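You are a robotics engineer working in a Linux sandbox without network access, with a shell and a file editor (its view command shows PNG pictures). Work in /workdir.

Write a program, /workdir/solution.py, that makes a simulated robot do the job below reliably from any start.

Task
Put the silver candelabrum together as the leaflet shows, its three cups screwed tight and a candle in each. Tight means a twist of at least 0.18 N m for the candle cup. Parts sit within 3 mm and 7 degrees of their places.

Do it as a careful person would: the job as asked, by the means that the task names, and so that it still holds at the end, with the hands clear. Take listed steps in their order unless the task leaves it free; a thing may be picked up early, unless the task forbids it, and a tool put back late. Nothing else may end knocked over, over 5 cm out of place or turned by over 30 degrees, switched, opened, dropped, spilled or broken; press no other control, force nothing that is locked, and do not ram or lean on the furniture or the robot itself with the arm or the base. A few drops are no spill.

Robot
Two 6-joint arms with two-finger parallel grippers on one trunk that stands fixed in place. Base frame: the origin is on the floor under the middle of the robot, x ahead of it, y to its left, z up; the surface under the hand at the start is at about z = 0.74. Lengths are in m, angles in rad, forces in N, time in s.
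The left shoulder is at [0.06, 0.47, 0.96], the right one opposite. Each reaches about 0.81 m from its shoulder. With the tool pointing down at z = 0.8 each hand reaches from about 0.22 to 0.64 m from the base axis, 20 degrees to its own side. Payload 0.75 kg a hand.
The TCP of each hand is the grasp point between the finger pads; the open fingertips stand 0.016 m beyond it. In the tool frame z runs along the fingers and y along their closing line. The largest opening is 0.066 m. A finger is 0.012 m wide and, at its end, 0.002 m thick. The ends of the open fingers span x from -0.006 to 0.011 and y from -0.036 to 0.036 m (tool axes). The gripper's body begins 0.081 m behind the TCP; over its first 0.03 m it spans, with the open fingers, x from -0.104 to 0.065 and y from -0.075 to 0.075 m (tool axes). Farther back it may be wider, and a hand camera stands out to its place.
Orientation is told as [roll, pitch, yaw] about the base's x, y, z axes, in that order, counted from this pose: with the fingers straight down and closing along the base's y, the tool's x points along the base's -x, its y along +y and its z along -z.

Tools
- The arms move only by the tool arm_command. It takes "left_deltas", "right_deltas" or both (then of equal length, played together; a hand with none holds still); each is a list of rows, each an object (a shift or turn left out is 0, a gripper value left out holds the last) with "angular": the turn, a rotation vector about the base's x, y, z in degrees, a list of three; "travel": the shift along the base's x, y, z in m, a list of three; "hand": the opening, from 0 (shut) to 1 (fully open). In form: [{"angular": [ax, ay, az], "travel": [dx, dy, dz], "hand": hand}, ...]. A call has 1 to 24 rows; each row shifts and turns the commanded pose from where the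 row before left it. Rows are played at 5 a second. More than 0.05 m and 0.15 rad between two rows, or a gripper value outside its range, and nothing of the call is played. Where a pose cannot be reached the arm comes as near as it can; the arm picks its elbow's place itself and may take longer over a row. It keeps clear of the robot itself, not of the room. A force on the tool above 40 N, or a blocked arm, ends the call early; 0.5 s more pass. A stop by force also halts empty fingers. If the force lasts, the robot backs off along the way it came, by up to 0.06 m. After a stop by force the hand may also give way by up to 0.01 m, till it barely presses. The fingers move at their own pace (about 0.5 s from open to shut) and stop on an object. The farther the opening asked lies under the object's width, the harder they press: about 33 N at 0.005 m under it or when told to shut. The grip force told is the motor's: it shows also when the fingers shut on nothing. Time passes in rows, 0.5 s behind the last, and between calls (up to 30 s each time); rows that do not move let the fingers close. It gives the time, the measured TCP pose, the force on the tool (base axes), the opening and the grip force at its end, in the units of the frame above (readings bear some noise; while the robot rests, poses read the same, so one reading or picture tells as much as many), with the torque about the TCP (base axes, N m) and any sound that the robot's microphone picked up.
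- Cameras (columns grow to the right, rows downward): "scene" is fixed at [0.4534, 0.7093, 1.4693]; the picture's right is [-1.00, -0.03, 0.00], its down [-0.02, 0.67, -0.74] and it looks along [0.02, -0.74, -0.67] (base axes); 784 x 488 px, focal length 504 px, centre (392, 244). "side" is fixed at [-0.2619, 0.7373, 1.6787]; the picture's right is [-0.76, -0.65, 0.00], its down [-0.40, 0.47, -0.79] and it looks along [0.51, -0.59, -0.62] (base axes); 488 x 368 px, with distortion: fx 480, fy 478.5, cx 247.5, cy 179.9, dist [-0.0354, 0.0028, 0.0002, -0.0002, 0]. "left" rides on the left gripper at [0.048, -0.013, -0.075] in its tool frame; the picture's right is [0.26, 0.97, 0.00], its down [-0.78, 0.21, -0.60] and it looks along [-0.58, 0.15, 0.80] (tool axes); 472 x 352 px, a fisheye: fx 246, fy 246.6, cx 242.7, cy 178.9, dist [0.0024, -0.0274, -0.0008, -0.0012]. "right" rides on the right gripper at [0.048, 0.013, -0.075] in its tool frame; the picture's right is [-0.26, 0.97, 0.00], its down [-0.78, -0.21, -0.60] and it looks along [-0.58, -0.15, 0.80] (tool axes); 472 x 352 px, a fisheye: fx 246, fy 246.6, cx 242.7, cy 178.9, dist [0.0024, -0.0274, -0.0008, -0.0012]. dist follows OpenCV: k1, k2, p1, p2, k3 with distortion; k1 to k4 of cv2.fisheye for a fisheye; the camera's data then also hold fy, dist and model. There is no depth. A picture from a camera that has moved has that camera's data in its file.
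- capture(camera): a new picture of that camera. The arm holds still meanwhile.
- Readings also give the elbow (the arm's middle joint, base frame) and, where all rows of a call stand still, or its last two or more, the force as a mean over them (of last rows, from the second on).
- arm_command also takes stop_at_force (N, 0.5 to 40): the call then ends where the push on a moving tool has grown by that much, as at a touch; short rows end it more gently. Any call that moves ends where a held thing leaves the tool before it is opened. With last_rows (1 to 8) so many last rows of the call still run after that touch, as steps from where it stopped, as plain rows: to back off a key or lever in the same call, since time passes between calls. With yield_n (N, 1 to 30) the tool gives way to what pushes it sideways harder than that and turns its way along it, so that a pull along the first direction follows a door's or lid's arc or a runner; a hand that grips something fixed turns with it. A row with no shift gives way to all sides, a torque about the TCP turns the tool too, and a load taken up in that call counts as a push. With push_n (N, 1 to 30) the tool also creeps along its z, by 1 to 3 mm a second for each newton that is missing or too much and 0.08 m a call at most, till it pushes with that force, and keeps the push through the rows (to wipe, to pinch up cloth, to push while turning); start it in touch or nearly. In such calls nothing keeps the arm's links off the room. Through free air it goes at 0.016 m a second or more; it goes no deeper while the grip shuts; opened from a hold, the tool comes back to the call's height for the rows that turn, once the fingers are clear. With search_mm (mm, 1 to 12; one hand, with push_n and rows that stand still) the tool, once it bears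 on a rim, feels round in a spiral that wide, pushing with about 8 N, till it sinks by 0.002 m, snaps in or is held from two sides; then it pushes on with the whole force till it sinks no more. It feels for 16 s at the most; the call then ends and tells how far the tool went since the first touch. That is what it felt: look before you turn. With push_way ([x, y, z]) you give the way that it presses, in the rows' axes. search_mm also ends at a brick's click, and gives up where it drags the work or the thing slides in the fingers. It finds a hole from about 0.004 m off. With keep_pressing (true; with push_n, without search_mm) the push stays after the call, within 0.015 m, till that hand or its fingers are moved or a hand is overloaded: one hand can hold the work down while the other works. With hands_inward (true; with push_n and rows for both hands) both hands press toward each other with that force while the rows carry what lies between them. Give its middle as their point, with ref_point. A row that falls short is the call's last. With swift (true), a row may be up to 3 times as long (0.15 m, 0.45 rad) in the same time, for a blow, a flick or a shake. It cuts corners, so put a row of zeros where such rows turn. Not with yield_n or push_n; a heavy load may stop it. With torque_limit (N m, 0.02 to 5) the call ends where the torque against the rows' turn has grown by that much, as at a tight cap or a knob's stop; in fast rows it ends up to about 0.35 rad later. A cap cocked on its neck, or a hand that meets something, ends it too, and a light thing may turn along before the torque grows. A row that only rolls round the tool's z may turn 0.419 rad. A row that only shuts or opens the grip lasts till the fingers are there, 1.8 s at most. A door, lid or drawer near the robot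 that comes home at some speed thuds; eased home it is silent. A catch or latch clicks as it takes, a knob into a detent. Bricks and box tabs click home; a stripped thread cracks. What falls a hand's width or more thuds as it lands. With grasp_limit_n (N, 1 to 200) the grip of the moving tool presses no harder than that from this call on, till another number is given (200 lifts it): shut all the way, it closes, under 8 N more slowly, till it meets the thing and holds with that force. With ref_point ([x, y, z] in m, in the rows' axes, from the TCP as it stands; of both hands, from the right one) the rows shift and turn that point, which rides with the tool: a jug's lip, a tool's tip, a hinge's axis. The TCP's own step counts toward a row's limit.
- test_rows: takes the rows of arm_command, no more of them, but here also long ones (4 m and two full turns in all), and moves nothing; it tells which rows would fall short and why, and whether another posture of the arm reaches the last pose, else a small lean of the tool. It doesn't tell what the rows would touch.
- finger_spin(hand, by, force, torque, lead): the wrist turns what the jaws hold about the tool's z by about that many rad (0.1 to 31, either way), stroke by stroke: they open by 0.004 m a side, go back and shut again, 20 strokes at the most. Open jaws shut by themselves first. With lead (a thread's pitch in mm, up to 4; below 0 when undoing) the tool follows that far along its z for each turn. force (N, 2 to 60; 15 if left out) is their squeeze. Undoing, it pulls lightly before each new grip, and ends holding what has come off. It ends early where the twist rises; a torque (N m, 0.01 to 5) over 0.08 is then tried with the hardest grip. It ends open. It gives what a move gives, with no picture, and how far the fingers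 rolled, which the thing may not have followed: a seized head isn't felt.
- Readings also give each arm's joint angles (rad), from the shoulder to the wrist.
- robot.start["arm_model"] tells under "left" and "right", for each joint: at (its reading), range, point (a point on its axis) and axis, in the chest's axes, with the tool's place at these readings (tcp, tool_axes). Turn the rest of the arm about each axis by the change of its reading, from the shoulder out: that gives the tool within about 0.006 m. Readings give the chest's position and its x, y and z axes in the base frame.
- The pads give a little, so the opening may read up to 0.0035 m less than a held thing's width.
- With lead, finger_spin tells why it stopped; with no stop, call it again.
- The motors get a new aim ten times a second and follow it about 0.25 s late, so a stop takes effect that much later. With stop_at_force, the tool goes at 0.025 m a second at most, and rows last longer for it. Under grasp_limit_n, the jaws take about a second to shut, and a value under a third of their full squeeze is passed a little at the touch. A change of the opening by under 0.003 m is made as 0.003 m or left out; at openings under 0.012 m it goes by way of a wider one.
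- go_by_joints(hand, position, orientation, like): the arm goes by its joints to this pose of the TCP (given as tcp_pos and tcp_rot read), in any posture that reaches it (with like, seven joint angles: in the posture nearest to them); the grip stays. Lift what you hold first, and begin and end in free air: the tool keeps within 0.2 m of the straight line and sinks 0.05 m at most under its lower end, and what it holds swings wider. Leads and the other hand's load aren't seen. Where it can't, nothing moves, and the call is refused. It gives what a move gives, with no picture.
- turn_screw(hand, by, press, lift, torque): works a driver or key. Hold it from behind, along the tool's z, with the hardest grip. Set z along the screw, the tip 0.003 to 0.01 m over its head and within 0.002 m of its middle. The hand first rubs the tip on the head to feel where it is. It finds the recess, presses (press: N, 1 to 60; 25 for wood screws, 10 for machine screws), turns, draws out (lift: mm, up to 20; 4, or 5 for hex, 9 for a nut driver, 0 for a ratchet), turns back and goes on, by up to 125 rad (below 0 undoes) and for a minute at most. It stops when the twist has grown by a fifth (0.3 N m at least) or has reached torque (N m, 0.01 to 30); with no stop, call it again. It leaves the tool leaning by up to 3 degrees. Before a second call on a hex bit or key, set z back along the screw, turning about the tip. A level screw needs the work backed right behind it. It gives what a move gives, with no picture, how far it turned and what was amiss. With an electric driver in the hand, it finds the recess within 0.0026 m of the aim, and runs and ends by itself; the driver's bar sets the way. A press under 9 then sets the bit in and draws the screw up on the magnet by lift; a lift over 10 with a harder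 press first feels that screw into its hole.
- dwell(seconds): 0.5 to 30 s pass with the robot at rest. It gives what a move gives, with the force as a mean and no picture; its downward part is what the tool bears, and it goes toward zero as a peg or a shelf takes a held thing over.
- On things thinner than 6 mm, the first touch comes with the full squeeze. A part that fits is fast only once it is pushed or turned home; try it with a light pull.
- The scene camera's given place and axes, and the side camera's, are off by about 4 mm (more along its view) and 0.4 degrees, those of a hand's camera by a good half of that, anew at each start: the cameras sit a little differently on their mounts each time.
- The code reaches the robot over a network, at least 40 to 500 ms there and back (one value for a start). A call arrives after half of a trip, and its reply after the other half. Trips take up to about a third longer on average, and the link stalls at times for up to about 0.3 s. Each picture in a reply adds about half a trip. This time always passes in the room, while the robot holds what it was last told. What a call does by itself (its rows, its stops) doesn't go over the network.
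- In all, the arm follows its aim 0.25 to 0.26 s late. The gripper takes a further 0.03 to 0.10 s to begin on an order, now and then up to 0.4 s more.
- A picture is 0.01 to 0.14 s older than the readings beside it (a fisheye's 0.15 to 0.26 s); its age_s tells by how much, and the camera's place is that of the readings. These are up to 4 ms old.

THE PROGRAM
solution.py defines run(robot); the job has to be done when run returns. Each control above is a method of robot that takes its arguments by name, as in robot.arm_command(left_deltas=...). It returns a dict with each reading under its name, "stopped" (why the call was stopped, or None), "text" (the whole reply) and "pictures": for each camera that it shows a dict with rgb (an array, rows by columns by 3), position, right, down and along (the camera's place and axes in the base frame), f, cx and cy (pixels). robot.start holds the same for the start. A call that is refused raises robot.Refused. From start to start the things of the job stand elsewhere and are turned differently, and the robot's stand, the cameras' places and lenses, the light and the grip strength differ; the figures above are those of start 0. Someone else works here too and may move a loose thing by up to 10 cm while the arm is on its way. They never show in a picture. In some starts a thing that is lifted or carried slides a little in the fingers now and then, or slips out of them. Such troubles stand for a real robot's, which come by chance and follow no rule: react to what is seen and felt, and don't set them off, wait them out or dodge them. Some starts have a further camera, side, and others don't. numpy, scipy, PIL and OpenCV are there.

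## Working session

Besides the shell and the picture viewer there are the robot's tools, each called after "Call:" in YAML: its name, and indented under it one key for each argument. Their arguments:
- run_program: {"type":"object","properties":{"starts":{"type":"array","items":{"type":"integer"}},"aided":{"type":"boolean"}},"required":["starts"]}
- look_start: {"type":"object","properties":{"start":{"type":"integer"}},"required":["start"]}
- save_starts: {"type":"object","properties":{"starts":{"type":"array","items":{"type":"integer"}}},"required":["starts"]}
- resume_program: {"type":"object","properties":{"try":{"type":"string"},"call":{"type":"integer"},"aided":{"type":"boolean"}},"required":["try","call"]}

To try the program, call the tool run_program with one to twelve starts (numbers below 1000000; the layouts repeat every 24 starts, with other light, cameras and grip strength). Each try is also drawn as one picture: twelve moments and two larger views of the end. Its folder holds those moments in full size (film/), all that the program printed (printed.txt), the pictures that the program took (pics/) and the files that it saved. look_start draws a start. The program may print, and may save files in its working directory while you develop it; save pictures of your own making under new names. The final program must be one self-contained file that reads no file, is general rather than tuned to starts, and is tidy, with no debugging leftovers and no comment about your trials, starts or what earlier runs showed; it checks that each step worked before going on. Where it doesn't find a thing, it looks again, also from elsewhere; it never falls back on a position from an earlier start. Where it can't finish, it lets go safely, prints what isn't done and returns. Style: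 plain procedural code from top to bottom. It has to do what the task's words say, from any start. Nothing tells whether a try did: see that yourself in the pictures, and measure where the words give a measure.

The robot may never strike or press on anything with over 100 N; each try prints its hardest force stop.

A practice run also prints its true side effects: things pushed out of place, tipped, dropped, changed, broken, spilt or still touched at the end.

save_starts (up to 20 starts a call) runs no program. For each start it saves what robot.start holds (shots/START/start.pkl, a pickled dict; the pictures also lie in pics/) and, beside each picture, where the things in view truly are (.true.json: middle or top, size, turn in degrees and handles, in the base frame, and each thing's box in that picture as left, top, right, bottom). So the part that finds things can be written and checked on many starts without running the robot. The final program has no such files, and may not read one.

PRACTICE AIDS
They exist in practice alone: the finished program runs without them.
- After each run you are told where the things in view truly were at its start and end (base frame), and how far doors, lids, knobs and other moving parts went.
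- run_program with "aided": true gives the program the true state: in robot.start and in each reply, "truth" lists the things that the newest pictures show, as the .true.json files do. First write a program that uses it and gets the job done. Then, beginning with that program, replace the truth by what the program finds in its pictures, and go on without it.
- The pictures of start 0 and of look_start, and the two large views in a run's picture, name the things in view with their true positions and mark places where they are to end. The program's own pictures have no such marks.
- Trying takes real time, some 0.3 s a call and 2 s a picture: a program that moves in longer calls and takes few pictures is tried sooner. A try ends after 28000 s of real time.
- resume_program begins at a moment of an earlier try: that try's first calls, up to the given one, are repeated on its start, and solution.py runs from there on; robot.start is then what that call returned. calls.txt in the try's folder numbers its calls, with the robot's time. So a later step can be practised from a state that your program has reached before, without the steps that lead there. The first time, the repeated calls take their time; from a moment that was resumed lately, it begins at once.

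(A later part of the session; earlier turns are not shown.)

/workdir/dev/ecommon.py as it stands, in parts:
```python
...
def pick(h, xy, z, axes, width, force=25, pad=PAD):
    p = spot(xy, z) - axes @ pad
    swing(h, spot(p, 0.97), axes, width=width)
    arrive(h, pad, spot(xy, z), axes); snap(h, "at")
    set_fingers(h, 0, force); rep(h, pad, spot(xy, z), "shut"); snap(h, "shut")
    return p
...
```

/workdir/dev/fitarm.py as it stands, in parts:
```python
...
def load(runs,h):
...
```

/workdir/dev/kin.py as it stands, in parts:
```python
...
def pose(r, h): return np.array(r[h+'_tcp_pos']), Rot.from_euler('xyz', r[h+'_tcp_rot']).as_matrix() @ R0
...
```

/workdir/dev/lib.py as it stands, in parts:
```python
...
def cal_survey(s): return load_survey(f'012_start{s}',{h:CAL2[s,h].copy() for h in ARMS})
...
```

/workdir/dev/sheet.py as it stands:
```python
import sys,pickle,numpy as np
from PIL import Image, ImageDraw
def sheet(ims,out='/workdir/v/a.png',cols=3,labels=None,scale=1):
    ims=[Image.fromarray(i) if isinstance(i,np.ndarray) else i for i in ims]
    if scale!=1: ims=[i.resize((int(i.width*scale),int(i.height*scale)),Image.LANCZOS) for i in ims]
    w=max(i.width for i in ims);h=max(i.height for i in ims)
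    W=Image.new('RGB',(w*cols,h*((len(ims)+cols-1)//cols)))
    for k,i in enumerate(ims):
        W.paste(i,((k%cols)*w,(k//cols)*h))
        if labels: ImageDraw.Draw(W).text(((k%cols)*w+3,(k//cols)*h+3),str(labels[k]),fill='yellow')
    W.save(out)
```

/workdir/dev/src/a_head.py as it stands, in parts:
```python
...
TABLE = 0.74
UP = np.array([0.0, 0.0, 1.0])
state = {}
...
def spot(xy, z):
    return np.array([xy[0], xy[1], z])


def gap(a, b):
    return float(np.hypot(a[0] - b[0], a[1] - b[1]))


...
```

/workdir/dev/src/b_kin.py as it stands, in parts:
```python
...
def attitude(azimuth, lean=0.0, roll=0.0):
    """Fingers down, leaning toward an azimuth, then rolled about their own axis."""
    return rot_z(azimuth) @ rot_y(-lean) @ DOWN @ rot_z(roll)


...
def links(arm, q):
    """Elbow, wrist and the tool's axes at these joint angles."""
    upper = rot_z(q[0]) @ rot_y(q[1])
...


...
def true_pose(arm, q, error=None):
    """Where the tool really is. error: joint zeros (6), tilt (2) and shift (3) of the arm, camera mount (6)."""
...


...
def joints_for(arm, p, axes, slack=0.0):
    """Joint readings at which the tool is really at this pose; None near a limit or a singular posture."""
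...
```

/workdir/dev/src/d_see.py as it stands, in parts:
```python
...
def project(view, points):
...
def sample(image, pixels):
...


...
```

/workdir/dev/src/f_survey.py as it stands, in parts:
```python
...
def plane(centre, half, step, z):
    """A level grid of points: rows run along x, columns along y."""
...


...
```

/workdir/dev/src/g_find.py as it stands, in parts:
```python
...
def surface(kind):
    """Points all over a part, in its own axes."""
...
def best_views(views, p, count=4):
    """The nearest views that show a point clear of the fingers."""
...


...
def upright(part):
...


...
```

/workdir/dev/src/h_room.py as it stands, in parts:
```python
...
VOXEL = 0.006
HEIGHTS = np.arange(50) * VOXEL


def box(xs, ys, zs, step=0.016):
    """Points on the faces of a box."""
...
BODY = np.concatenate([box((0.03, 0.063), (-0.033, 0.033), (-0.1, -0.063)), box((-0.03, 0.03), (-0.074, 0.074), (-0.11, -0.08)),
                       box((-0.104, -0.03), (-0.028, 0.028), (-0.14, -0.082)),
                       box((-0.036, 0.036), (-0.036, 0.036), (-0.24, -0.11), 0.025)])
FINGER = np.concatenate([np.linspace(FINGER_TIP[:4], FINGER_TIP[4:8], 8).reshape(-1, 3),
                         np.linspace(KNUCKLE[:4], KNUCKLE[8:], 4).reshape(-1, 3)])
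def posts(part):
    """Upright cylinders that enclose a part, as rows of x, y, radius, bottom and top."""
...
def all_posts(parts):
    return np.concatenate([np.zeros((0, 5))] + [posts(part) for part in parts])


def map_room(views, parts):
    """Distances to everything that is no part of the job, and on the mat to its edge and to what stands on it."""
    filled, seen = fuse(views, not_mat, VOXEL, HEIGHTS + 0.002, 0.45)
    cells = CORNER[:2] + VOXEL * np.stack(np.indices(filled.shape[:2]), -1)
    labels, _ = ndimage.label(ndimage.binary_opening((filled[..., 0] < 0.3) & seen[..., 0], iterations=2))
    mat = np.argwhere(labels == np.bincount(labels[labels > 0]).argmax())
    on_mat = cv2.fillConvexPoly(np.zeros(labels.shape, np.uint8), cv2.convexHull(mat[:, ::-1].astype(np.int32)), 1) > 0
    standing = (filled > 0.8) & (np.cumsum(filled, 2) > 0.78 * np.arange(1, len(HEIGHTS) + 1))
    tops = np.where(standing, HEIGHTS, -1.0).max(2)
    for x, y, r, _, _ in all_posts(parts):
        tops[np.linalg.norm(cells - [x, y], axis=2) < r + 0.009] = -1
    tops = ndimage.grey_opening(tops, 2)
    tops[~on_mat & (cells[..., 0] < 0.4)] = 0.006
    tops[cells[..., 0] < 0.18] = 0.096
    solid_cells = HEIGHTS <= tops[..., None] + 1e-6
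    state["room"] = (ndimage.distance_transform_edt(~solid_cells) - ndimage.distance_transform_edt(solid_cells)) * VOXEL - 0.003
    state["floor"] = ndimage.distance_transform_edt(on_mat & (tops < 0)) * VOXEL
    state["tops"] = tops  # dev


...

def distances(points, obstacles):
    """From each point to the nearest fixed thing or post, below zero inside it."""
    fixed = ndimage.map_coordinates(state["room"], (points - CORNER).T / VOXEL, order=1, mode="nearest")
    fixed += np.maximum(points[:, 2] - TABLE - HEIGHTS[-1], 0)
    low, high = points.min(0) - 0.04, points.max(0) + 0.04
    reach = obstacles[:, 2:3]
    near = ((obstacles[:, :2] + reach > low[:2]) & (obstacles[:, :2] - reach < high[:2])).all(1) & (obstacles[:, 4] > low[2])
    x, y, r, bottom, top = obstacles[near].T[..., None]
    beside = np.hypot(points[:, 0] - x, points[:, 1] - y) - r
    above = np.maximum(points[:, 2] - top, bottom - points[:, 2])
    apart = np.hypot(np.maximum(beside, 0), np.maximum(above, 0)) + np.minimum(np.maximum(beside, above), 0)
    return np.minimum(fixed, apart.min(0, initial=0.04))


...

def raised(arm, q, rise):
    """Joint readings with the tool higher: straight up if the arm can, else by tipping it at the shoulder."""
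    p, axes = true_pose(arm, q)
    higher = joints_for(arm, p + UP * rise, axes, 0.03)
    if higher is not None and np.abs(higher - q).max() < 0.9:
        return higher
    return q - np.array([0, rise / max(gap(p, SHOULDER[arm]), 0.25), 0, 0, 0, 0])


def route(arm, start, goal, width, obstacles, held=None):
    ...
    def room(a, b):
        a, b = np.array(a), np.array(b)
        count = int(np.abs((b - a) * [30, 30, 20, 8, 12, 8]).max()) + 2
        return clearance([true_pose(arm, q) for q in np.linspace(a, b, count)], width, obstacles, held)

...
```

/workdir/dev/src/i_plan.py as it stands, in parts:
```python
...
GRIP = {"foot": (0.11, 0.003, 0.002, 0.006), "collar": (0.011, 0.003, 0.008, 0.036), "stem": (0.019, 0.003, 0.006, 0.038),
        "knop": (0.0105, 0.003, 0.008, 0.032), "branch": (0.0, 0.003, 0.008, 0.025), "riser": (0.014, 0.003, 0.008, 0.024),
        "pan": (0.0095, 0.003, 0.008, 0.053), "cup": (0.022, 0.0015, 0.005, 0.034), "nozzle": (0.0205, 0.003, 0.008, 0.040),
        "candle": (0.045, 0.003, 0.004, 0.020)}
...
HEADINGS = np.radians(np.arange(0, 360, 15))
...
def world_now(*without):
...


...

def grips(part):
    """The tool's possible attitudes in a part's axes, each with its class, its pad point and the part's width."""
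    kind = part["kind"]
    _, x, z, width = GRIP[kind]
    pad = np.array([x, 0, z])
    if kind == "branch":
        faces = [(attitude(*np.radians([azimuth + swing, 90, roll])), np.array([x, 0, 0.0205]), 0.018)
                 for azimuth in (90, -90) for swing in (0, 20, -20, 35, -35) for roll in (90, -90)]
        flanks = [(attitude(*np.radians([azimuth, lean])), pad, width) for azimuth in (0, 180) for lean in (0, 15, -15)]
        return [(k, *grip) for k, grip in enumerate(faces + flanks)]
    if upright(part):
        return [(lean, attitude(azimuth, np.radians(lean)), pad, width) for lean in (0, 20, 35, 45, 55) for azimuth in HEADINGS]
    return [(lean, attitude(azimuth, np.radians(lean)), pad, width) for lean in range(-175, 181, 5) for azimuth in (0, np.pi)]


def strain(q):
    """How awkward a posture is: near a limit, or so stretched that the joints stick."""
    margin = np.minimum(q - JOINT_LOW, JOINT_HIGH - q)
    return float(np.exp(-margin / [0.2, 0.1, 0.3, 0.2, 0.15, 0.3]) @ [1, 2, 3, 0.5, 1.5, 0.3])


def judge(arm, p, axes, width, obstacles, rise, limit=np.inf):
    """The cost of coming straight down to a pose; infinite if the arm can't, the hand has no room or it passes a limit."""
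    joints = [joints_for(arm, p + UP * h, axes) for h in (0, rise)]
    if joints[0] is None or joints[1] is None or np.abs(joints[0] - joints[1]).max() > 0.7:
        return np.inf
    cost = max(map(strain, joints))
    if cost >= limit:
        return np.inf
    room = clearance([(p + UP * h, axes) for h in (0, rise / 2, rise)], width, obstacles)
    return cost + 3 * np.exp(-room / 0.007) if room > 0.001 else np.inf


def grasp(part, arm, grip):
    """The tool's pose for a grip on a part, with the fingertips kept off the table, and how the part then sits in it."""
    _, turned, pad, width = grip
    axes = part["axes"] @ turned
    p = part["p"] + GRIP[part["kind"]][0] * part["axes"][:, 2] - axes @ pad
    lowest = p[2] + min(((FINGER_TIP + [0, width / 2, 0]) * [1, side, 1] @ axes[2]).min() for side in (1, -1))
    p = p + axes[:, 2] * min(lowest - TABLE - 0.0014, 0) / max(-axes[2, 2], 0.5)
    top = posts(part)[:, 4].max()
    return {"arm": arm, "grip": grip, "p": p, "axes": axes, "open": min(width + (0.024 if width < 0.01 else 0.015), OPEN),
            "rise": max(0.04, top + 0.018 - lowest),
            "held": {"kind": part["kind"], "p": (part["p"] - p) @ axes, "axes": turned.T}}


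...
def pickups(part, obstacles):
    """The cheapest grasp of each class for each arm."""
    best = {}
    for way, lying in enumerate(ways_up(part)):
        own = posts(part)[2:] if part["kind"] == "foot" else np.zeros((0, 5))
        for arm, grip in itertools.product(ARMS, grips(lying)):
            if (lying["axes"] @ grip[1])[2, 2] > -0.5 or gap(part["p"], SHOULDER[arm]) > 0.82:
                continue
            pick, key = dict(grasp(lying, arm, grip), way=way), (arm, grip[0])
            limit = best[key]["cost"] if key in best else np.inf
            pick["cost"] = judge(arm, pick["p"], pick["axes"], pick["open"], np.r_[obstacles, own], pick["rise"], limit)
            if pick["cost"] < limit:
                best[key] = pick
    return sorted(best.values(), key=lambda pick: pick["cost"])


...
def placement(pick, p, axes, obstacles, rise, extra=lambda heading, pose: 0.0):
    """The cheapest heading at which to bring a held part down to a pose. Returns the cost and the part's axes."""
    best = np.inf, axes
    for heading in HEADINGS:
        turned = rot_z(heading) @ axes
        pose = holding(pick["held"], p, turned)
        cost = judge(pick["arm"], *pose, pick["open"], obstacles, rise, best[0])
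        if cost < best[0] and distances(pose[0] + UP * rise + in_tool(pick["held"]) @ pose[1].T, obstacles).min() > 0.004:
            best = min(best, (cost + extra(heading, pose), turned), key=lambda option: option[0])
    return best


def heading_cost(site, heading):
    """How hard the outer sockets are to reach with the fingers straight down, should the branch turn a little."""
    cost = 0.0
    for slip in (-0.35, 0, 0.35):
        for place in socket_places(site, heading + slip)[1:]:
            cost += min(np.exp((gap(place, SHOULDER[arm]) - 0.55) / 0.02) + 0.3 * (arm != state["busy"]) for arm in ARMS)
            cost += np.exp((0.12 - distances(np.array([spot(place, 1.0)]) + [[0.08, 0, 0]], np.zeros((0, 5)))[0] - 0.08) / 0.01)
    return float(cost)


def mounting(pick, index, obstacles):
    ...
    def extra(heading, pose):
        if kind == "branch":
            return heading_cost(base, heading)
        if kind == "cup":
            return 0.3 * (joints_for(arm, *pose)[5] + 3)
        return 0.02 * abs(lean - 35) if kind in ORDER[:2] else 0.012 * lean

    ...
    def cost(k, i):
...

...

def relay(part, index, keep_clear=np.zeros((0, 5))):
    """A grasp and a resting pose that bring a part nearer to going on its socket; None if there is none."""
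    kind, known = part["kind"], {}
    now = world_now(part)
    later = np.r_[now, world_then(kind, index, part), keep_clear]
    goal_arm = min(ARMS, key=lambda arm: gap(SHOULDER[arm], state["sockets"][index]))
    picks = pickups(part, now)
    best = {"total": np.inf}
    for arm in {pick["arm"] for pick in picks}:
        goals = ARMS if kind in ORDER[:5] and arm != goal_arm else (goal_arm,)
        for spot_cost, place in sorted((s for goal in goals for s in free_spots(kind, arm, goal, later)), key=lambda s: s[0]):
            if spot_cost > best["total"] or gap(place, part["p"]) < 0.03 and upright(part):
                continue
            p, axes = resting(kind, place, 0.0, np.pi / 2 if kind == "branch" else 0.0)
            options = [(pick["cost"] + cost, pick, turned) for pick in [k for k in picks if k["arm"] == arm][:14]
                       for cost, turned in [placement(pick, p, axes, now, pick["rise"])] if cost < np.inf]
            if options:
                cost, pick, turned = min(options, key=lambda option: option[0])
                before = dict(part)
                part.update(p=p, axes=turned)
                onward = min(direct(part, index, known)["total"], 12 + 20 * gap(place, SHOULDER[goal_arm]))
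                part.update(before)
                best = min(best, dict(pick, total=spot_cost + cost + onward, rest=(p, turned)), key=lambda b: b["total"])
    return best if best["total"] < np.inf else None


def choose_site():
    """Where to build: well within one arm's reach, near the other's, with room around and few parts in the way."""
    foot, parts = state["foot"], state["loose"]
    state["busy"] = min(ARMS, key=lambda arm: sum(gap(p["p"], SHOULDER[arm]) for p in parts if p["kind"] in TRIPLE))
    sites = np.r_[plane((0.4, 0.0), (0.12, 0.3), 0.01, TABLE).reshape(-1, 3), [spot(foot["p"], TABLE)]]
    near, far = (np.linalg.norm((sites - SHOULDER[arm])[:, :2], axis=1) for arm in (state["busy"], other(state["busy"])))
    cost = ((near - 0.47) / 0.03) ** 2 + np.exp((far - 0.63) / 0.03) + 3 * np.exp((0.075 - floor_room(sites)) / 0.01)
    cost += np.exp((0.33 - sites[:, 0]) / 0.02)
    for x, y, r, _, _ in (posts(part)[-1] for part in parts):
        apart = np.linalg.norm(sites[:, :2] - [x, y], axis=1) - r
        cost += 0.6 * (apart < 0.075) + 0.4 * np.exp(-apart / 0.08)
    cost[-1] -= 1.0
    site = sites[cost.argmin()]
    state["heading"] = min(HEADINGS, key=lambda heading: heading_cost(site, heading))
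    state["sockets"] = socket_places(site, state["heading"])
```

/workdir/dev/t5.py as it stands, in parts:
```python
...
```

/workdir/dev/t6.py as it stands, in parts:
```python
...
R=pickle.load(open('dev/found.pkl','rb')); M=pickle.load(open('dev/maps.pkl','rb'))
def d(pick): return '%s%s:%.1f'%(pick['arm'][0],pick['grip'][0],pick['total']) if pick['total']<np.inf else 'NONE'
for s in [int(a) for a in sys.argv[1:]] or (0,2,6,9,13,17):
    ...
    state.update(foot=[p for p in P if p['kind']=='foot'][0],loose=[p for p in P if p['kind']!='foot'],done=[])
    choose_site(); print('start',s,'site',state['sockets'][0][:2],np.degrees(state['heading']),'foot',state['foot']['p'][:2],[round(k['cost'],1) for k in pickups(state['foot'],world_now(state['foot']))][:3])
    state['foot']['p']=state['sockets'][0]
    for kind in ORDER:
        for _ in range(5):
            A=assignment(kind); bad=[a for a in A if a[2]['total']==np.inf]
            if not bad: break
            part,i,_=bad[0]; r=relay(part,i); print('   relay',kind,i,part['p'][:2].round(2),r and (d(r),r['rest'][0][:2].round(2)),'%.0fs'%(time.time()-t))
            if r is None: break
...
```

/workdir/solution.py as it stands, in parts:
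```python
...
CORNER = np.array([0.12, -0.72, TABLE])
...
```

```bash
cd /workdir; python3 - <<'E'
import re
p='dev/src/h_room.py'; s=open(p).read()
s=s.replace('''    tops = ndimage.grey_opening(tops, 2)
''','''    tops = ndimage.grey_opening(tops, 2)
    labels, _ = ndimage.label(tops > 0.15)
    for label, (xs, ys) in enumerate(ndimage.find_objects(labels), 1):
        if CORNER[0] + VOXEL * xs.start > 0.58 and VOXEL * (ys.stop - ys.start) > 0.25:
            leaflet = labels == label
            tops[leaflet] = np.minimum(tops, 0.02 + LEAFLET_SLOPE * VOXEL * np.cumsum(leaflet, 0))[leaflet]
''')
s=s.replace('''HEIGHTS = np.arange(50) * VOXEL
''','''HEIGHTS = np.arange(50) * VOXEL
LEAFLET_SLOPE = 2.0
NO_POSTS = np.zeros((0, 5))
''')
s=s.replace("np.concatenate([np.zeros((0, 5))] + [posts","np.concatenate([NO_POSTS] + [posts")
a=s.index('def distances('); b=s.index('def raised(')
s=s[:a]+'''def from_fixed(points):
    inside = ndimage.map_coordinates(state["room"], (points - CORNER).T / VOXEL, order=1, mode="nearest")
    return inside + np.maximum(points[:, 2] - TABLE - HEIGHTS[-1], 0)


def from_posts(points, obstacles, limit=0.04):
    """From each point to the nearest post, below zero inside it."""
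    low, high = points.min(0) - limit, points.max(0) + limit
    reach = obstacles[:, 2:3]
    near = ((obstacles[:, :2] + reach > low[:2]) & (obstacles[:, :2] - reach < high[:2])).all(1) & (obstacles[:, 4] > low[2])
    x, y, r, bottom, top = obstacles[near].T[..., None]
    beside = np.hypot(points[:, 0] - x, points[:, 1] - y) - r
    above = np.maximum(points[:, 2] - top, bottom - points[:, 2])
    apart = np.hypot(np.maximum(beside, 0), np.maximum(above, 0)) + np.minimum(np.maximum(beside, above), 0)
    return apart.min(0, initial=limit)


def in_tool(held):
    """A sample of a held part's points; the heavy foot is taken to hang lower."""
    kind = held["kind"]
    points = surface(kind)[::len(surface(kind)) // (200 if kind in ("foot", "branch") else 70)]
    return held["p"] + (points - UP * 0.015 * (kind == "foot")) @ held["axes"].T


def clearance(arm, postures, width, obstacles, held=None):
    """The least room that an arm, and what it holds, has in these postures.

    The map overstates fixed things, so a finger inside its outskirts counts as cramped, not as blocked.
    """
    finger = FINGER + [0, width / 2, 0]
    points = np.concatenate([BODY, finger, finger * [1, -1, 1]] + ([in_tool(held)] if held else []))
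    body = np.arange(len(points)) < len(BODY)
    least = 0.04
    for q in postures:
        p, axes = true_pose(arm, q)
        placed = p + points @ axes.T
        fixed, heights = from_fixed(placed), placed[:, 2] - TABLE
        fixed = np.where(body, np.minimum(fixed, heights), np.minimum(np.maximum(fixed, 0.005 + fixed / 6), 10 * heights))
        forearm = np.linspace(*links(arm, q)[:2], 12)
        least = min(least, (np.minimum(fixed, from_posts(placed, obstacles)) - 0.006 * body).min(),
                    np.minimum(from_fixed(forearm), from_posts(forearm, obstacles, 0.08)).min() - 0.04)
    return float(least)


'''+s[b:]
s=s.replace("clearance([true_pose(arm, q) for q in np.linspace(a, b, count)], width","clearance(arm, np.linspace(a, b, count), width")
open(p,'w').write(s)

p='dev/src/i_plan.py'; s=open(p).read()
s=s.replace('''"cup": (0.022, 0.0015, 0.005, 0.034)''','''"cup": (0.022, 0.0005, 0.005, 0.034)''')
s=s.replace('''        return [(lean, attitude(azimuth, np.radians(lean)), pad, width) for lean in (0, 20, 35, 45, 55) for azimuth in HEADINGS]
''','''        options = [(lean, attitude(azimuth, np.radians(lean))) for lean in (0, 20, 35, 45, 50, 55, 60) for azimuth in HEADINGS]
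        higher = {"cup": 0.008, "candle": 0.014, "riser": 0.005}.get(kind, 0.0)
        far = [np.array([x, 0, 0.011]) - higher * turned[2] for _, turned in options]
        return [(lean, turned, pad if lean < 50 else tips, width) for (lean, turned), tips in zip(options, far)]
''')
s=s.replace('''    room = clearance([(p + UP * h, axes) for h in (0, rise / 2, rise)], width, obstacles)
    return cost + 3 * np.exp(-room / 0.007) if room > 0.001 else np.inf''','''    room = clearance(arm, np.linspace(*joints, 3), width, obstacles)
    return cost + 2.5 * np.exp(-room / 0.007) + (0.004 / room) ** 2 if room > 0.001 else np.inf''')
s=s.replace('''else np.zeros((0, 5))
        for arm''','''else NO_POSTS
        for arm''').replace("keep_clear=np.zeros((0, 5))","keep_clear=NO_POSTS")
s=s.replace("distances(pose[0] + UP * rise + in_tool(pick[\"held\"]) @ pose[1].T, obstacles)","from_posts(pose[0] + UP * rise + in_tool(pick[\"held\"]) @ pose[1].T, obstacles)")
s=s.replace('''            cost += np.exp((0.12 - distances(np.array([spot(place, 1.0)]) + [[0.08, 0, 0]], np.zeros((0, 5)))[0] - 0.08) / 0.01)
''','')
s=s.replace("return 0.3 * (joints_for(arm, *pose)[5] + 3)","return 0.3 * abs(joints_for(arm, *pose)[5] + 2.2)")
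open(p,'w').write(s)
E
python3 dev/t5.py >/dev/null; python3 dev/t6.py
```

```text
start 0 site [ 0.37 -0.09] 135.0 foot [ 0.4605 -0.025 ] [np.float64(0.7), np.float64(0.7), np.float64(0.7)]
   collar [((0.47, 0.2), 'l35:1.3')]
   stem [((0.4, 0.11), 'l35:0.6')]
   knop [((0.62, 0.12), 'l35:2.5')]
   heading -30.0
   branch [((0.53, 0.32), 'l12:7.8')]
   riser [((0.54, 0.12), 'l35:1.5')]
   pan [((0.33, -0.27), 'r20:1.3'), ((0.35, -0.38), 'r20:1.5'), ((0.3, -0.1), 'r35:7.4')]
   relay cup 0 [ 0.63 -0.11] ('r50:7.8', array([ 0.59, -0.46])) 6s
   relay cup 1 [ 0.49 -0.15] ('r20:4.7', array([ 0.51, -0.5 ])) 9s
   cup [((0.59, -0.46), 'r0:3.9'), ((0.44, -0.29), 'r0:4.0'), ((0.51, -0.5), 'r0:3.8')]
   nozzle [((0.5, -0.41), 'r20:1.2'), ((0.47, -0.21), 'r50:2.8'), ((0.32, 0.02), 'l45:1.6')]
   candle [((0.53, -0.3), 'r50:1.1'), ((0.45, -0.36), 'r50:0.9'), ((0.62, -0.0), 'l60:2.9')]
   14s
start 2 site [ 0.36 -0.08] 315.0 foot [0.5487 0.0002] [np.float64(1.0), np.float64(1.0), np.float64(1.0)]
   collar [((0.31, 0.01), 'r35:0.9')]
   stem [((0.35, 0.2), 'l35:0.6')]
   knop [((0.66, 0.12), 'l35:3.5')]
   heading -30.0
   branch [((0.49, 0.28), 'l12:4.3')]
   riser [((0.46, -0.19), 'r35:1.5')]
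   relay pan 0 [ 0.35 -0.13] None 3s
   pan [((0.35, -0.13), 'NONE'), ((0.38, -0.51), 'r20:1.3'), ((0.47, -0.47), 'r0:0.8')]
   relay cup 1 [ 0.53 -0.15] ('r20:4.7', array([ 0.54, -0.56])) 6s
   cup [((0.48, -0.38), 'r0:4.2'), ((0.59, -0.22), 'r0:6.4'), ((0.54, -0.56), 'r0:3.8')]
   nozzle [((0.33, -0.35), 'r0:2.1'), ((0.7, -0.3), 'r20:5.6'), ((0.41, 0.04), 'l20:1.4')]
   candle [((0.4, -0.4), 'r50:1.1'), ((0.69, -0.4), 'r50:1.2'), ((0.38, -0.26), 'r50:1.1')]
   9s
start 6 site [ 0.36 -0.09] 315.0 foot [0.4445 0.0838] [np.float64(0.7), np.float64(0.7), np.float64(0.7)]
   collar [((0.39, 0.55), 'l35:1.1')]
   stem [((0.33, 0.27), 'l35:0.9')]
   knop [((0.44, 0.25), 'l35:1.5')]
   heading -30.0
   branch [((0.53, 0.4), 'l10:7.7')]
   riser [((0.31, 0.4), 'l35:1.9')]
   pan [((0.54, -0.35), 'r0:0.7'), ((0.34, -0.34), 'r20:1.4'), ((0.59, 0.02), 'l45:3.1')]
   relay cup 0 [ 0.69 -0.12] None 3s
   cup [((0.69, -0.12), 'NONE'), ((0.69, -0.25), 'NONE'), ((0.3, -0.21), 'r0:4.3')]
   nozzle [((0.47, -0.05), 'l35:2.6'), ((0.43, -0.24), 'r20:1.2'), ((0.31, 0.15), 'l20:1.3')]
   candle [((0.58, 0.15), 'l50:1.2'), ((0.68, -0.2), 'r50:1.5'), ((0.54, -0.06), 'l60:2.5')]
   5s
start 9 site [ 0.36 -0.09] 315.0 foot [ 0.3396 -0.1664] [np.float64(0.7), np.float64(0.8), np.float64(0.8)]
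   collar [((0.32, 0.36), 'l35:1.5')]
   stem [((0.36, 0.29), 'l35:0.8')]
   knop [((0.49, 0.15), 'l35:1.5')]
   heading -30.0
   branch [((0.51, 0.43), 'l10:5.1')]
   riser [((0.55, 0.25), 'l35:1.3')]
   pan [((0.33, -0.33), 'r20:1.4'), ((0.59, -0.32), 'r20:1.1'), ((0.33, 0.17), 'l20:1.1')]
   relay cup 0 [0.59 0.07] ('l35:9.2', array([0.33, 0.05])) 5s
   relay cup 1 [0.63 0.01] None 7s
   cup [((0.33, 0.05), 'r0:6.0'), ((0.63, 0.01), 'NONE'), ((0.42, 0.14), 'l0:4.5')]
   nozzle [((0.46, -0.02), 'l45:2.3'), ((0.66, -0.22), 'r20:3.7'), ((0.39, 0.0), 'l35:1.6')]
   candle [((0.59, 0.15), 'l50:1.3'), ((0.46, -0.27), 'r50:0.9'), ((0.55, -0.01), 'l50:1.6')]
   10s
start 13 site [ 0.3655 -0.0952] 315.0 foot [ 0.3655 -0.0952] [np.float64(0.7), np.float64(0.8), np.float64(0.8)]
   collar [((0.3, 0.21), 'l35:1.2')]
   stem [((0.62, 0.13), 'l35:1.7')]
   knop [((0.51, 0.35), 'l35:1.5')]
   heading -30.0
   branch [((0.42, 0.06), 'l12:4.4')]
   riser [((0.43, 0.39), 'l35:1.3')]
   pan [((0.37, -0.33), 'r20:1.3'), ((0.46, -0.22), 'r20:1.1'), ((0.49, -0.49), 'r0:0.7')]
   relay cup 1 [ 0.51 -0.04] ('l35:9.5', array([0.35, 0.03])) 7s
   cup [((0.33, -0.22), 'r0:4.2'), ((0.52, -0.3), 'r0:10.0'), ((0.35, 0.03), 'r0:5.6')]
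   nozzle [((0.39, -0.44), 'r20:1.4'), ((0.65, -0.4), 'r20:2.4'), ((0.62, 0.03), 'l50:3.7')]
   candle [((0.51, -0.13), 'r35:4.7'), ((0.72, -0.41), 'r50:1.3'), ((0.64, -0.12), 'r35:2.8')]
   10s
start 17 site [ 0.37 -0.09] 135.0 foot [ 0.4057 -0.2165] [np.float64(0.6), np.float64(0.8), np.float64(0.8)]
   collar [((0.44, -0.02), 'l35:1.4')]
   stem [((0.52, -0.1), 'r20:1.0')]
   knop [((0.54, 0.04), 'l35:2.0')]
   heading -30.0
   branch [((0.55, 0.29), 'l12:4.6')]
   riser [((0.38, 0.14), 'l35:1.2')]
   pan [((0.42, -0.49), 'r0:1.0'), ((0.32, -0.51), 'r35:1.6'), ((0.53, -0.26), 'r0:0.9')]
   relay cup 1 [ 0.66 -0.2 ] None 3s
   cup [((0.4, -0.39), 'r0:4.3'), ((0.66, -0.2), 'NONE'), ((0.3, -0.37), 'r0:5.7')]
   nozzle [((0.62, 0.03), 'l45:3.9'), ((0.76, -0.3), 'r50:4.2'), ((0.33, 0.0), 'l45:1.8')]
   candle [((0.55, -0.18), 'r20:1.5'), ((0.6, -0.11), 'r20:2.7'), ((0.29, -0.27), 'r50:1.1')]
   5s
```

```bash
cd /workdir; cat > dev/t7.py <<'E'
exec(open('/workdir/dev/lib.py').read())
R=pickle.load(open('dev/found.pkl','rb')); ims=[]
for s in (6,17):
    V,T=cal_survey(s); map_room(V,R[s]); c=np.array([0.605,-0.15 if s==6 else -0.36,0.76])
    i,j=((c-CORNER)[:2]/VOXEL).astype(int); print((state['tops'][i-7:i+7,j-18:j+18:2]*1000).clip(0).astype(int)[::-1,::-1])
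    near=best_views(V,c,6)
    for z in np.arange(0.750,0.79,0.004):
        G=plane(c[:2],(0.018,0.06),0.001,z); A=np.array([sample(v['rgb'].mean(2),project(v,G)) for v in near]); A=(A-A.mean((1,2),keepdims=True))/A.std((1,2),keepdims=True); print(round(z,3),A.std(0).mean().round(3),end=' | ')
    print()
    for v in near[:4]:
        uv=project(v,c); k=2.0; M=np.array([[k,0,180-k*uv[0]],[0,k,180-k*uv[1]]]); ims.append(cv2.warpAffine(np.clip(255*(v['rgb']/255)**.8,0,255).astype(np.uint8),M,(360,360),flags=cv2.INTER_CUBIC))
sheet(ims,cols=4)
E
python3 dev/t7.py
```

```text
[[ 0  0  0  0  0  0  0  0  0  0  0  0  0  0  0  0  0  0]
 [ 0  0  0  0  0  0  0  0  0  0  0  0  0  0  0  0  0  0]
 [ 0  0  0  0  0  0  0  0  0  0  0  0  0  0  0  0  0  0]
 [ 0 12 12 12 12 12 12 12 12 12  6  6  6  6  0  0  0  0]
 [18 24 24 24 24 24 24 24 24 24 24 24 24 24 24  0  0  0]
 [18 30 30 30 30 30 30 36 36 36 36 36 30 30 24  0  0  0]
 [24 36 36 36 36 36 36 48 48 48 36 42 36 36 30  0  0  0]
 [24 42 48 42 42 48 48 60 60 60 48 48 42 36 36  0  0  0]
 [24 42 54 72 72 54 54 72 72 72 60 54 48 42 36  0  0  0]
 [18 42 60 84 84 60 84 84 84 84 60 54 48 48 30  0  0  0]
 [18 42 66 84 96 72 96 96 96 90 60 54 54 48 30  0  0  0]
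 [ 0 42 66 72 96 72 96 96 96 90 60 54 54 48  0  0  0  0]
 [ 0  0  0  0  0  0  0  0  0  0  0  0  0  0  0  0  0  0]
 [ 0  0  0  0  0  0  0  0  0  0  0  0  0  0  0  0  0  0]]
0.75 0.532 | 0.754 0.444 | 0.758 0.366 | 0.762 0.3 | 0.766 0.284 | 0.77 0.342 | 0.774 0.407 | 0.778 0.467 | 0.782 0.519 | 0.786 0.557 | 0.79 0.581 | 
[[ 0  0  0  0  0  0  0  0  0  0  0  0  0  0  0  0  0  0]
 [ 0  0  0  0  0  0  0  0  0  0  0  0  0  0  0  0  0  0]
 [ 0  0  0  0  0  0  0  0  0  0  0  0  0  0  0  0  0  0]
 [18 24 18 24 24 24 24 24 24 24 18 18 18 24 18  0  0  0]
 [24 30 30 30 30 30 30 30 30 30 30 30 30 30 24  0  0  0]
 [24 36 42 42 42 42 42 42 42 36 36 36 36 36 24  0  0  0]
 [24 42 54 54 54 54 54 54 54 54 42 42 42 42 24  0  0  0]
 [30 42 54 66 66 66 66 66 66 66 54 48 48 42 24  0  0  0]
 [30 42 60 72 78 78 78 78 78 72 60 54 54 42 24  0  0  0]
 [36 42 60 72 78 78 84 84 78 72 60 60 54 42 24  0  0  0]
 [36 42 60 72 78 72 84 84 72 72 60 60 54 36  0  0  0  0]
 [ 0  0  0  0  0  0  0  0  0  0  0  0  0  0  0  0  0  0]
 [ 0  0  0  0  0  0  0  0  0  0  0  0  0  0  0  0  0  0]
 [ 0  0  0  0  0  0  0  0  0  0  0  0  0  0  0  0  0  0]]
0.75 0.613 | 0.754 0.503 | 0.758 0.352 | 0.762 0.194 | 0.766 0.194 | 0.77 0.331 | 0.774 0.464 | 0.778 0.576 | 0.782 0.643 | 0.786 0.68 | 0.79 0.683 | 
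```

View /workdir/v/a.png

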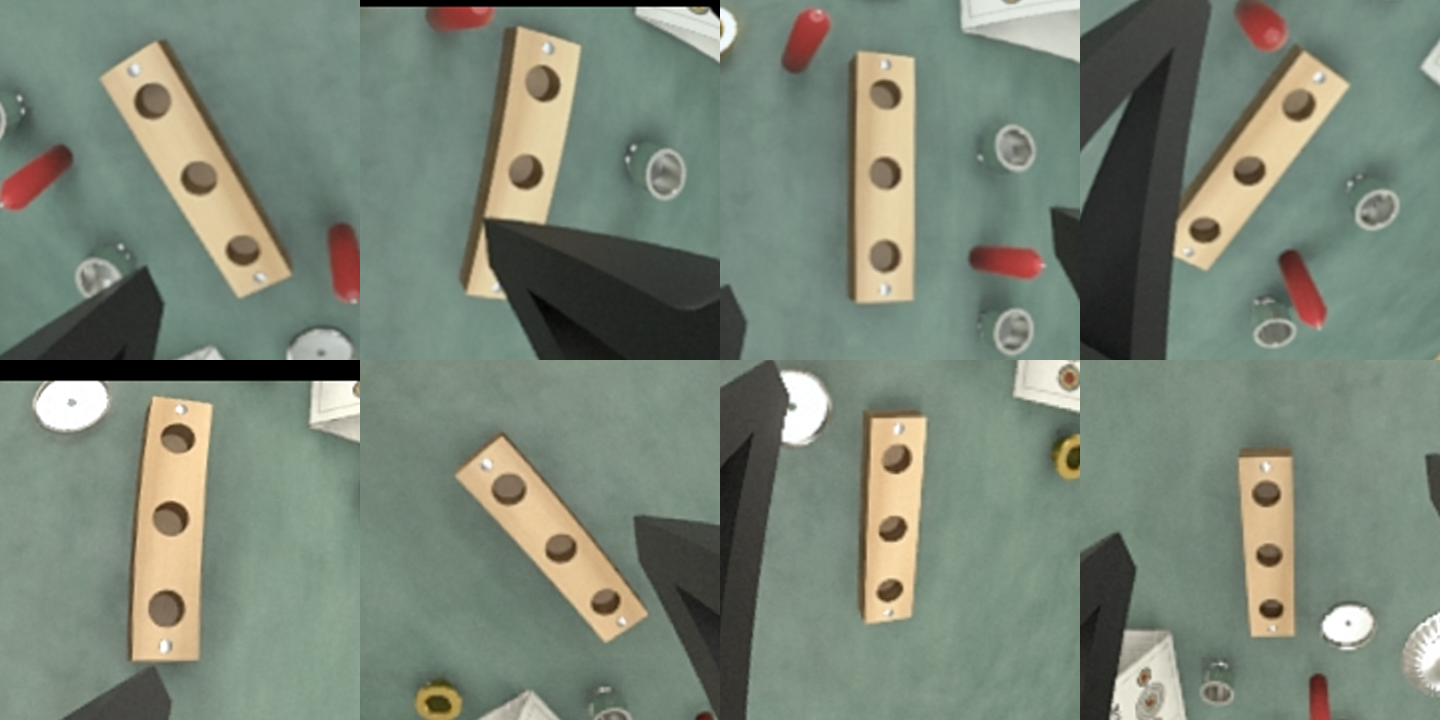

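```bash
cd /workdir; python3 - <<'E'
p='dev/src/h_room.py'; s=open(p).read()
a=s.index('    labels, _ = ndimage.label(tops > 0.15)'); b=s.index('    tops[~on_mat')
s=s[:a]+'''    labels, _ = ndimage.label(tops > 0.01)
    for label, (xs, ys) in enumerate(ndimage.find_objects(labels), 1):
        depth, length, thing = VOXEL * (xs.stop - xs.start), VOXEL * (ys.stop - ys.start), labels == label
        if CORNER[0] + VOXEL * xs.start > 0.58 and length > 0.25:
            tops[thing] = np.minimum(tops, 0.02 + LEAFLET_SLOPE * VOXEL * np.cumsum(thing, 0))[thing]
        elif 0.12 < length < 0.21 and depth < 0.075:
            tops[thing] = np.minimum(tops[thing], RACK_HEIGHT)
'''+s[b:]
s=s.replace("LEAFLET_SLOPE = 2.0\n","LEAFLET_SLOPE = 2.0\nRACK_HEIGHT = 0.024\n")
s=s.replace('''        fixed = np.where(body, np.minimum(fixed, heights), np.minimum(np.maximum(fixed, 0.005 + fixed / 6), 10 * heights))
''','''        fixed = np.where(body, np.minimum(fixed, heights - 0.005), np.minimum(np.maximum(fixed, 0.005 + fixed / 6), 10 * heights))
''')
s=s.replace("least = min(least, (np.minimum(fixed, from_posts(placed, obstacles)) - 0.006 * body).min(),","least = min(least, fixed.min(), (from_posts(placed, obstacles) - 0.005 * body).min(),")
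open(p,'w').write(s)

p='dev/src/i_plan.py'; s=open(p).read()
a=s.index('def grips('); b=s.index('def strain(')
s=s[:a]+'''def grips(part):
    """The ways to grip a part: a class, the tool's attitude in the part's axes, the pad point, the width and a cost."""
    kind = part["kind"]
    _, x, z, width = GRIP[kind]
    pad, options = np.array([x, 0, z]), []
    if kind == "branch":
        for azimuth, swing, roll in itertools.product((90, -90), (0, 20, -20, 35, -35), (90, -90)):
            turned = attitude(*np.radians([azimuth + swing, 90, roll]))
            options.append((("faces", azimuth, swing, roll), turned, np.array([x, 0, 0.0205]), 0.018, abs(swing) / 40))
        for azimuth, lean in itertools.product((0, 20, -20, 160, 180, -160), (0, 15, -15, 30)):
            options.append((("flanks", azimuth, lean), attitude(*np.radians([azimuth, lean])), pad, width, abs(lean) / 30))
    elif upright(part):
        higher = {"cup": 0.008, "candle": 0.014, "riser": 0.005}.get(kind, 0.0)
        for lean, azimuth in itertools.product((0, 20, 35, 45), HEADINGS):
            options.append((("full", lean), attitude(azimuth, np.radians(lean)), pad, width, 0.0))
        for lean, azimuth in itertools.product((35, 40, 45, 50, 55, 60), np.radians(np.arange(-90, 91, 10))):
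            turned = part["axes"].T @ attitude(azimuth, np.radians(lean))
            options.append((("tips", lean), turned, np.array([x, 0, 0.0115]) - higher * turned[2], width, 2.5))
    else:
        for lean, azimuth in itertools.product(range(-175, 181, 5), (0, np.pi)):
            options.append((("lying", lean), attitude(azimuth, np.radians(lean)), pad, width, 0.0))
    return options


'''+s[b:]
s=s.replace("_, turned, pad, width = grip","_, turned, pad, width, _ = grip")
s=s.replace('''            pick["cost"] = judge(arm, pick["p"], pick["axes"], pick["open"], np.r_[obstacles, own], pick["rise"], limit)
''','''            pick["cost"] = grip[4] + judge(arm, pick["p"], pick["axes"], pick["open"], np.r_[obstacles, own], pick["rise"],
                                           limit - grip[4])
''')
s=s.replace('''def choose_site():''','''def blockers(part):
    """The loose parts in the way of a part's best grasp, nearest first, and the room that this grasp needs."""
    others = [p for p in state["loose"] if p is not part]
    for pick in pickups(part, world_now(part, *others))[:1]:
        q = joints_for(pick["arm"], pick["p"], pick["axes"])
        lane = [[*(pick["p"] - back * pick["axes"][:, 2])[:2], 0.06, TABLE, 0.8] for back in (0, 0.06, 0.12, 0.18)]
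        near = [p for p in others if clearance(pick["arm"], [q], pick["open"], posts(p)) < min(
            0.006, clearance(pick["arm"], [q], pick["open"], NO_POSTS))]
        return sorted(near, key=lambda p: gap(p["p"], part["p"])), np.array(lane)
    return [], NO_POSTS


def next_relay(part, index, keep_clear=NO_POSTS, depth=3):
    """The part to move next so that a part gets nearer to its socket, and the plan for that; None if there is none."""
    plan = relay(part, index, keep_clear)
    if plan is not None:
        return part, plan
    in_the_way, lane = blockers(part) if depth else ([], NO_POSTS)
    for neighbour in in_the_way:
        move = next_relay(neighbour, 0, np.r_[keep_clear, lane], depth - 1)
        if move is not None:
            return move
    return None


def choose_site():''')
open(p,'w').write(s)
p='dev/t6.py'; s=open(p).read()
s=s.replace("def d(pick): return '%s%s:%.1f'%(pick['arm'][0],pick['grip'][0],pick['total'])","def d(pick): return '%s%s:%.1f'%(pick['arm'][0],''.join(map(str,pick['grip'][0])),pick['total'])")
s=s.replace("part,i,_=bad[0]; r=relay(part,i); print('   relay',kind,i,","part,i,_=bad[0]; part,r=next_relay(part,i) or (part,None); print('   relay',part['kind'],i,")
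s=s.replace("    state['foot']['p']=state['sockets'][0]\n","""    for part in state['loose']:
        if from_posts(np.array([spot(state['sockets'][0],TABLE+.01)]),posts(part),.2)[0]<.075:
            m,r=next_relay(part,0) or (part,None); print('   clear',m['kind'],m['p'][:2].round(2),r and (d(r),r['rest'][0][:2].round(2)))
            if r: m.update(p=r['rest'][0],axes=r['rest'][1])
    state['foot']['p']=state['sockets'][0]
""").replace("range(5)","range(7)").replace("[round(k['cost'],1)","[round(float(k['cost']),1)")
open(p,'w').write(s)
E
python3 dev/t5.py >/dev/null; python3 dev/t6.py | grep -v "collar\|stem\|knop\|riser"
```

```text
start 0 site [ 0.37 -0.09] 135.0 foot [ 0.4605 -0.025 ] [0.8, 0.8, 0.9]
   clear pan [ 0.3 -0.1] ('rfull0:2.2', array([ 0.54, -0.51]))
   heading -30.0
   branch [((0.53, 0.32), 'lfaces-902090:8.3')]
   pan [((0.33, -0.27), 'rfull20:1.3'), ((0.35, -0.38), 'rfull20:1.5'), ((0.54, -0.51), 'rfull0:0.8')]
   relay cup 0 [ 0.63 -0.11] ('rfull35:6.7', array([ 0.45, -0.48])) 10s
   relay cup 1 [ 0.49 -0.15] ('rfull20:5.4', array([ 0.6 , -0.42])) 15s
   cup [((0.45, -0.48), 'rfull0:4.0'), ((0.44, -0.29), 'rfull0:4.0'), ((0.6, -0.42), 'rfull0:4.0')]
   nozzle [((0.47, -0.21), 'rfull45:2.9'), ((0.5, -0.41), 'rfull20:1.2'), ((0.32, 0.02), 'lfull45:1.6')]
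   candle [((0.45, -0.36), 'rfull20:1.1'), ((0.62, -0.0), 'rtips45:5.4'), ((0.53, -0.3), 'rfull0:0.9')]
   21s
start 2 site [ 0.36 -0.08] 315.0 foot [0.5487 0.0002] [1.2, 1.2, 1.4]
   clear pan [ 0.35 -0.13] ('rfull0:2.2', array([ 0.49, -0.28]))
   heading -30.0
   branch [((0.49, 0.28), 'lfaces-902090:4.7')]
   pan [((0.49, -0.28), 'rfull0:0.8'), ((0.38, -0.51), 'rfull20:1.3'), ((0.47, -0.47), 'rfull0:0.8')]
   relay cup 1 [ 0.53 -0.15] ('rfull20:4.7', array([ 0.54, -0.56])) 10s
   cup [((0.48, -0.38), 'rfull0:3.9'), ((0.54, -0.56), 'rfull0:3.9'), ((0.59, -0.22), 'rfull0:5.5')]
   nozzle [((0.33, -0.35), 'rfull0:2.1'), ((0.7, -0.3), 'rfull35:2.4'), ((0.41, 0.04), 'lfull20:1.4')]
   candle [((0.4, -0.4), 'rfull20:1.2'), ((0.69, -0.4), 'rfull35:1.6'), ((0.38, -0.26), 'rfull0:1.1')]
   14s
start 6 site [ 0.36 -0.09] 315.0 foot [0.4445 0.0838] [0.7, 0.7, 0.8]
   heading 135.0
   branch [((0.53, 0.4), 'lflanks-16030:5.8')]
   pan [((0.34, -0.34), 'rfull20:1.4'), ((0.59, 0.02), 'lfull45:3.1'), ((0.54, -0.35), 'rfull0:0.7')]
   relay cup 0 [ 0.69 -0.12] ('rtips45:9.8', array([ 0.44, -0.34])) 5s
   relay cup 2 [ 0.69 -0.25] ('rfull35:5.9', array([ 0.52, -0.44])) 9s
   cup [((0.3, -0.21), 'rfull0:4.4'), ((0.44, -0.34), 'rfull0:4.0'), ((0.52, -0.44), 'rfull0:3.7')]
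   nozzle [((0.47, -0.05), 'lfull35:2.6'), ((0.31, 0.15), 'lfull20:1.3'), ((0.43, -0.24), 'rfull45:1.6')]
   candle [((0.68, -0.2), 'rfull35:2.0'), ((0.58, 0.15), 'lfull20:1.4'), ((0.54, -0.06), 'rfull20:1.8')]
   15s
start 9 site [ 0.36 -0.09] 315.0 foot [ 0.3396 -0.1664] [0.7, 0.8, 0.8]
   heading -30.0
   branch [((0.51, 0.43), 'lfaces-90090:5.1')]
   pan [((0.33, -0.33), 'rfull20:1.4'), ((0.59, -0.32), 'rfull20:1.1'), ((0.33, 0.17), 'lfull20:1.1')]
   relay cup 0 [0.59 0.07] ('lfull35:9.1', array([0.33, 0.05])) 8s
   relay cup 1 [0.63 0.01] ('ltips45:33.6', array([0.34, 0.  ])) 13s
   relay cup 0 [0.34 0.  ] ('rfull0:6.1', array([ 0.53, -0.4 ])) 23s
   cup [((0.33, 0.05), 'rfull0:5.9'), ((0.53, -0.4), 'rfull0:3.8'), ((0.42, 0.14), 'lfull0:4.5')]
   nozzle [((0.46, -0.02), 'lfull45:2.3'), ((0.66, -0.22), 'rfull35:2.2'), ((0.39, 0.0), 'lfull35:1.6')]
   candle [((0.46, -0.27), 'rfull0:1.0'), ((0.55, -0.01), 'rfull35:2.5'), ((0.59, 0.15), 'lfull35:1.6')]
   29s
start 13 site [ 0.3655 -0.0952] 315.0 foot [ 0.3655 -0.0952] [0.7, 0.8, 0.8]
   heading -30.0
   branch [((0.42, 0.06), 'lfaces-902090:4.9')]
   pan [((0.37, -0.33), 'rfull20:1.3'), ((0.46, -0.22), 'rfull20:1.1'), ((0.49, -0.49), 'rfull0:0.7')]
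   relay cup 1 [ 0.51 -0.04] ('lfull35:9.3', array([0.35, 0.03])) 11s
   cup [((0.33, -0.22), 'rfull0:4.1'), ((0.52, -0.3), 'rfull0:3.8'), ((0.35, 0.03), 'rfull0:5.5')]
   nozzle [((0.39, -0.44), 'rfull20:1.4'), ((0.65, -0.4), 'rfull20:1.4'), ((0.62, 0.03), 'lfull45:3.9')]
   candle [((0.72, -0.41), 'rfull35:1.8'), ((0.51, -0.13), 'rfull45:2.9'), ((0.64, -0.12), 'rfull35:2.8')]
   16s
start 17 site [ 0.37 -0.09] 135.0 foot [ 0.4057 -0.2165] [0.6, 0.8, 0.8]
   heading -30.0
   branch [((0.55, 0.29), 'lfaces-902090:5.0')]
   pan [((0.42, -0.49), 'rfull0:1.0'), ((0.32, -0.51), 'rfull35:1.6'), ((0.53, -0.26), 'rfull0:0.9')]
   relay cup 1 [ 0.66 -0.2 ] ('rfull35:8.1', array([ 0.53, -0.56])) 5s
   cup [((0.4, -0.39), 'rfull0:4.3'), ((0.3, -0.37), 'rfull0:5.9'), ((0.53, -0.56), 'rfull0:3.7')]
   nozzle [((0.62, 0.03), 'lfull45:3.9'), ((0.76, -0.3), 'rfull45:5.3'), ((0.33, 0.0), 'lfull45:1.8')]
   candle [((0.29, -0.27), 'rfull20:1.5'), ((0.6, -0.11), 'rfull20:2.7'), ((0.55, -0.18), 'rfull35:1.3')]
   10s
```

```bash
cd /workdir; df -h . | tail -1; ls runs/012_start0/pics | head -12; ls runs/012_start0/pics | wc -l; du -sh runs/012_start0/* ; cat runs/012_start0/printed.txt | cut -c1-300 | head -20; cat dev/e8.py; head -5 runs/012_start0/calls.txt
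```

```text
/dev/vda        252G  2.4G   79G   3% /
000_left.json
000_left.png
000_right.json
000_right.png
000_scene.json
000_scene.png
000_side.json
000_side.png
006_scene.json
006_scene.png
008_left.json
008_left.png
74
4.0K	runs/012_start0/calls.txt
3.1M	runs/012_start0/film
1.5M	runs/012_start0/film.png
17M	runs/012_start0/log.pkl
4.0K	runs/012_start0/out.txt
8.8M	runs/012_start0/pics
0	runs/012_start0/printed.txt
28K	runs/012_start0/solution.py
def main(robot):
    begin(robot, -1)
    for h in ARMS: follow(h, joint_line(h, read_joints(h), parking(h)), width=OPEN)
    snap("scene", "first")
    for h in ARMS: survey(h)
1 1.0 s go_by_joints
2 1.8 s go_by_joints
3 6.3 s arm_command
4 9.6 s arm_command
5 9.8 s capture
```

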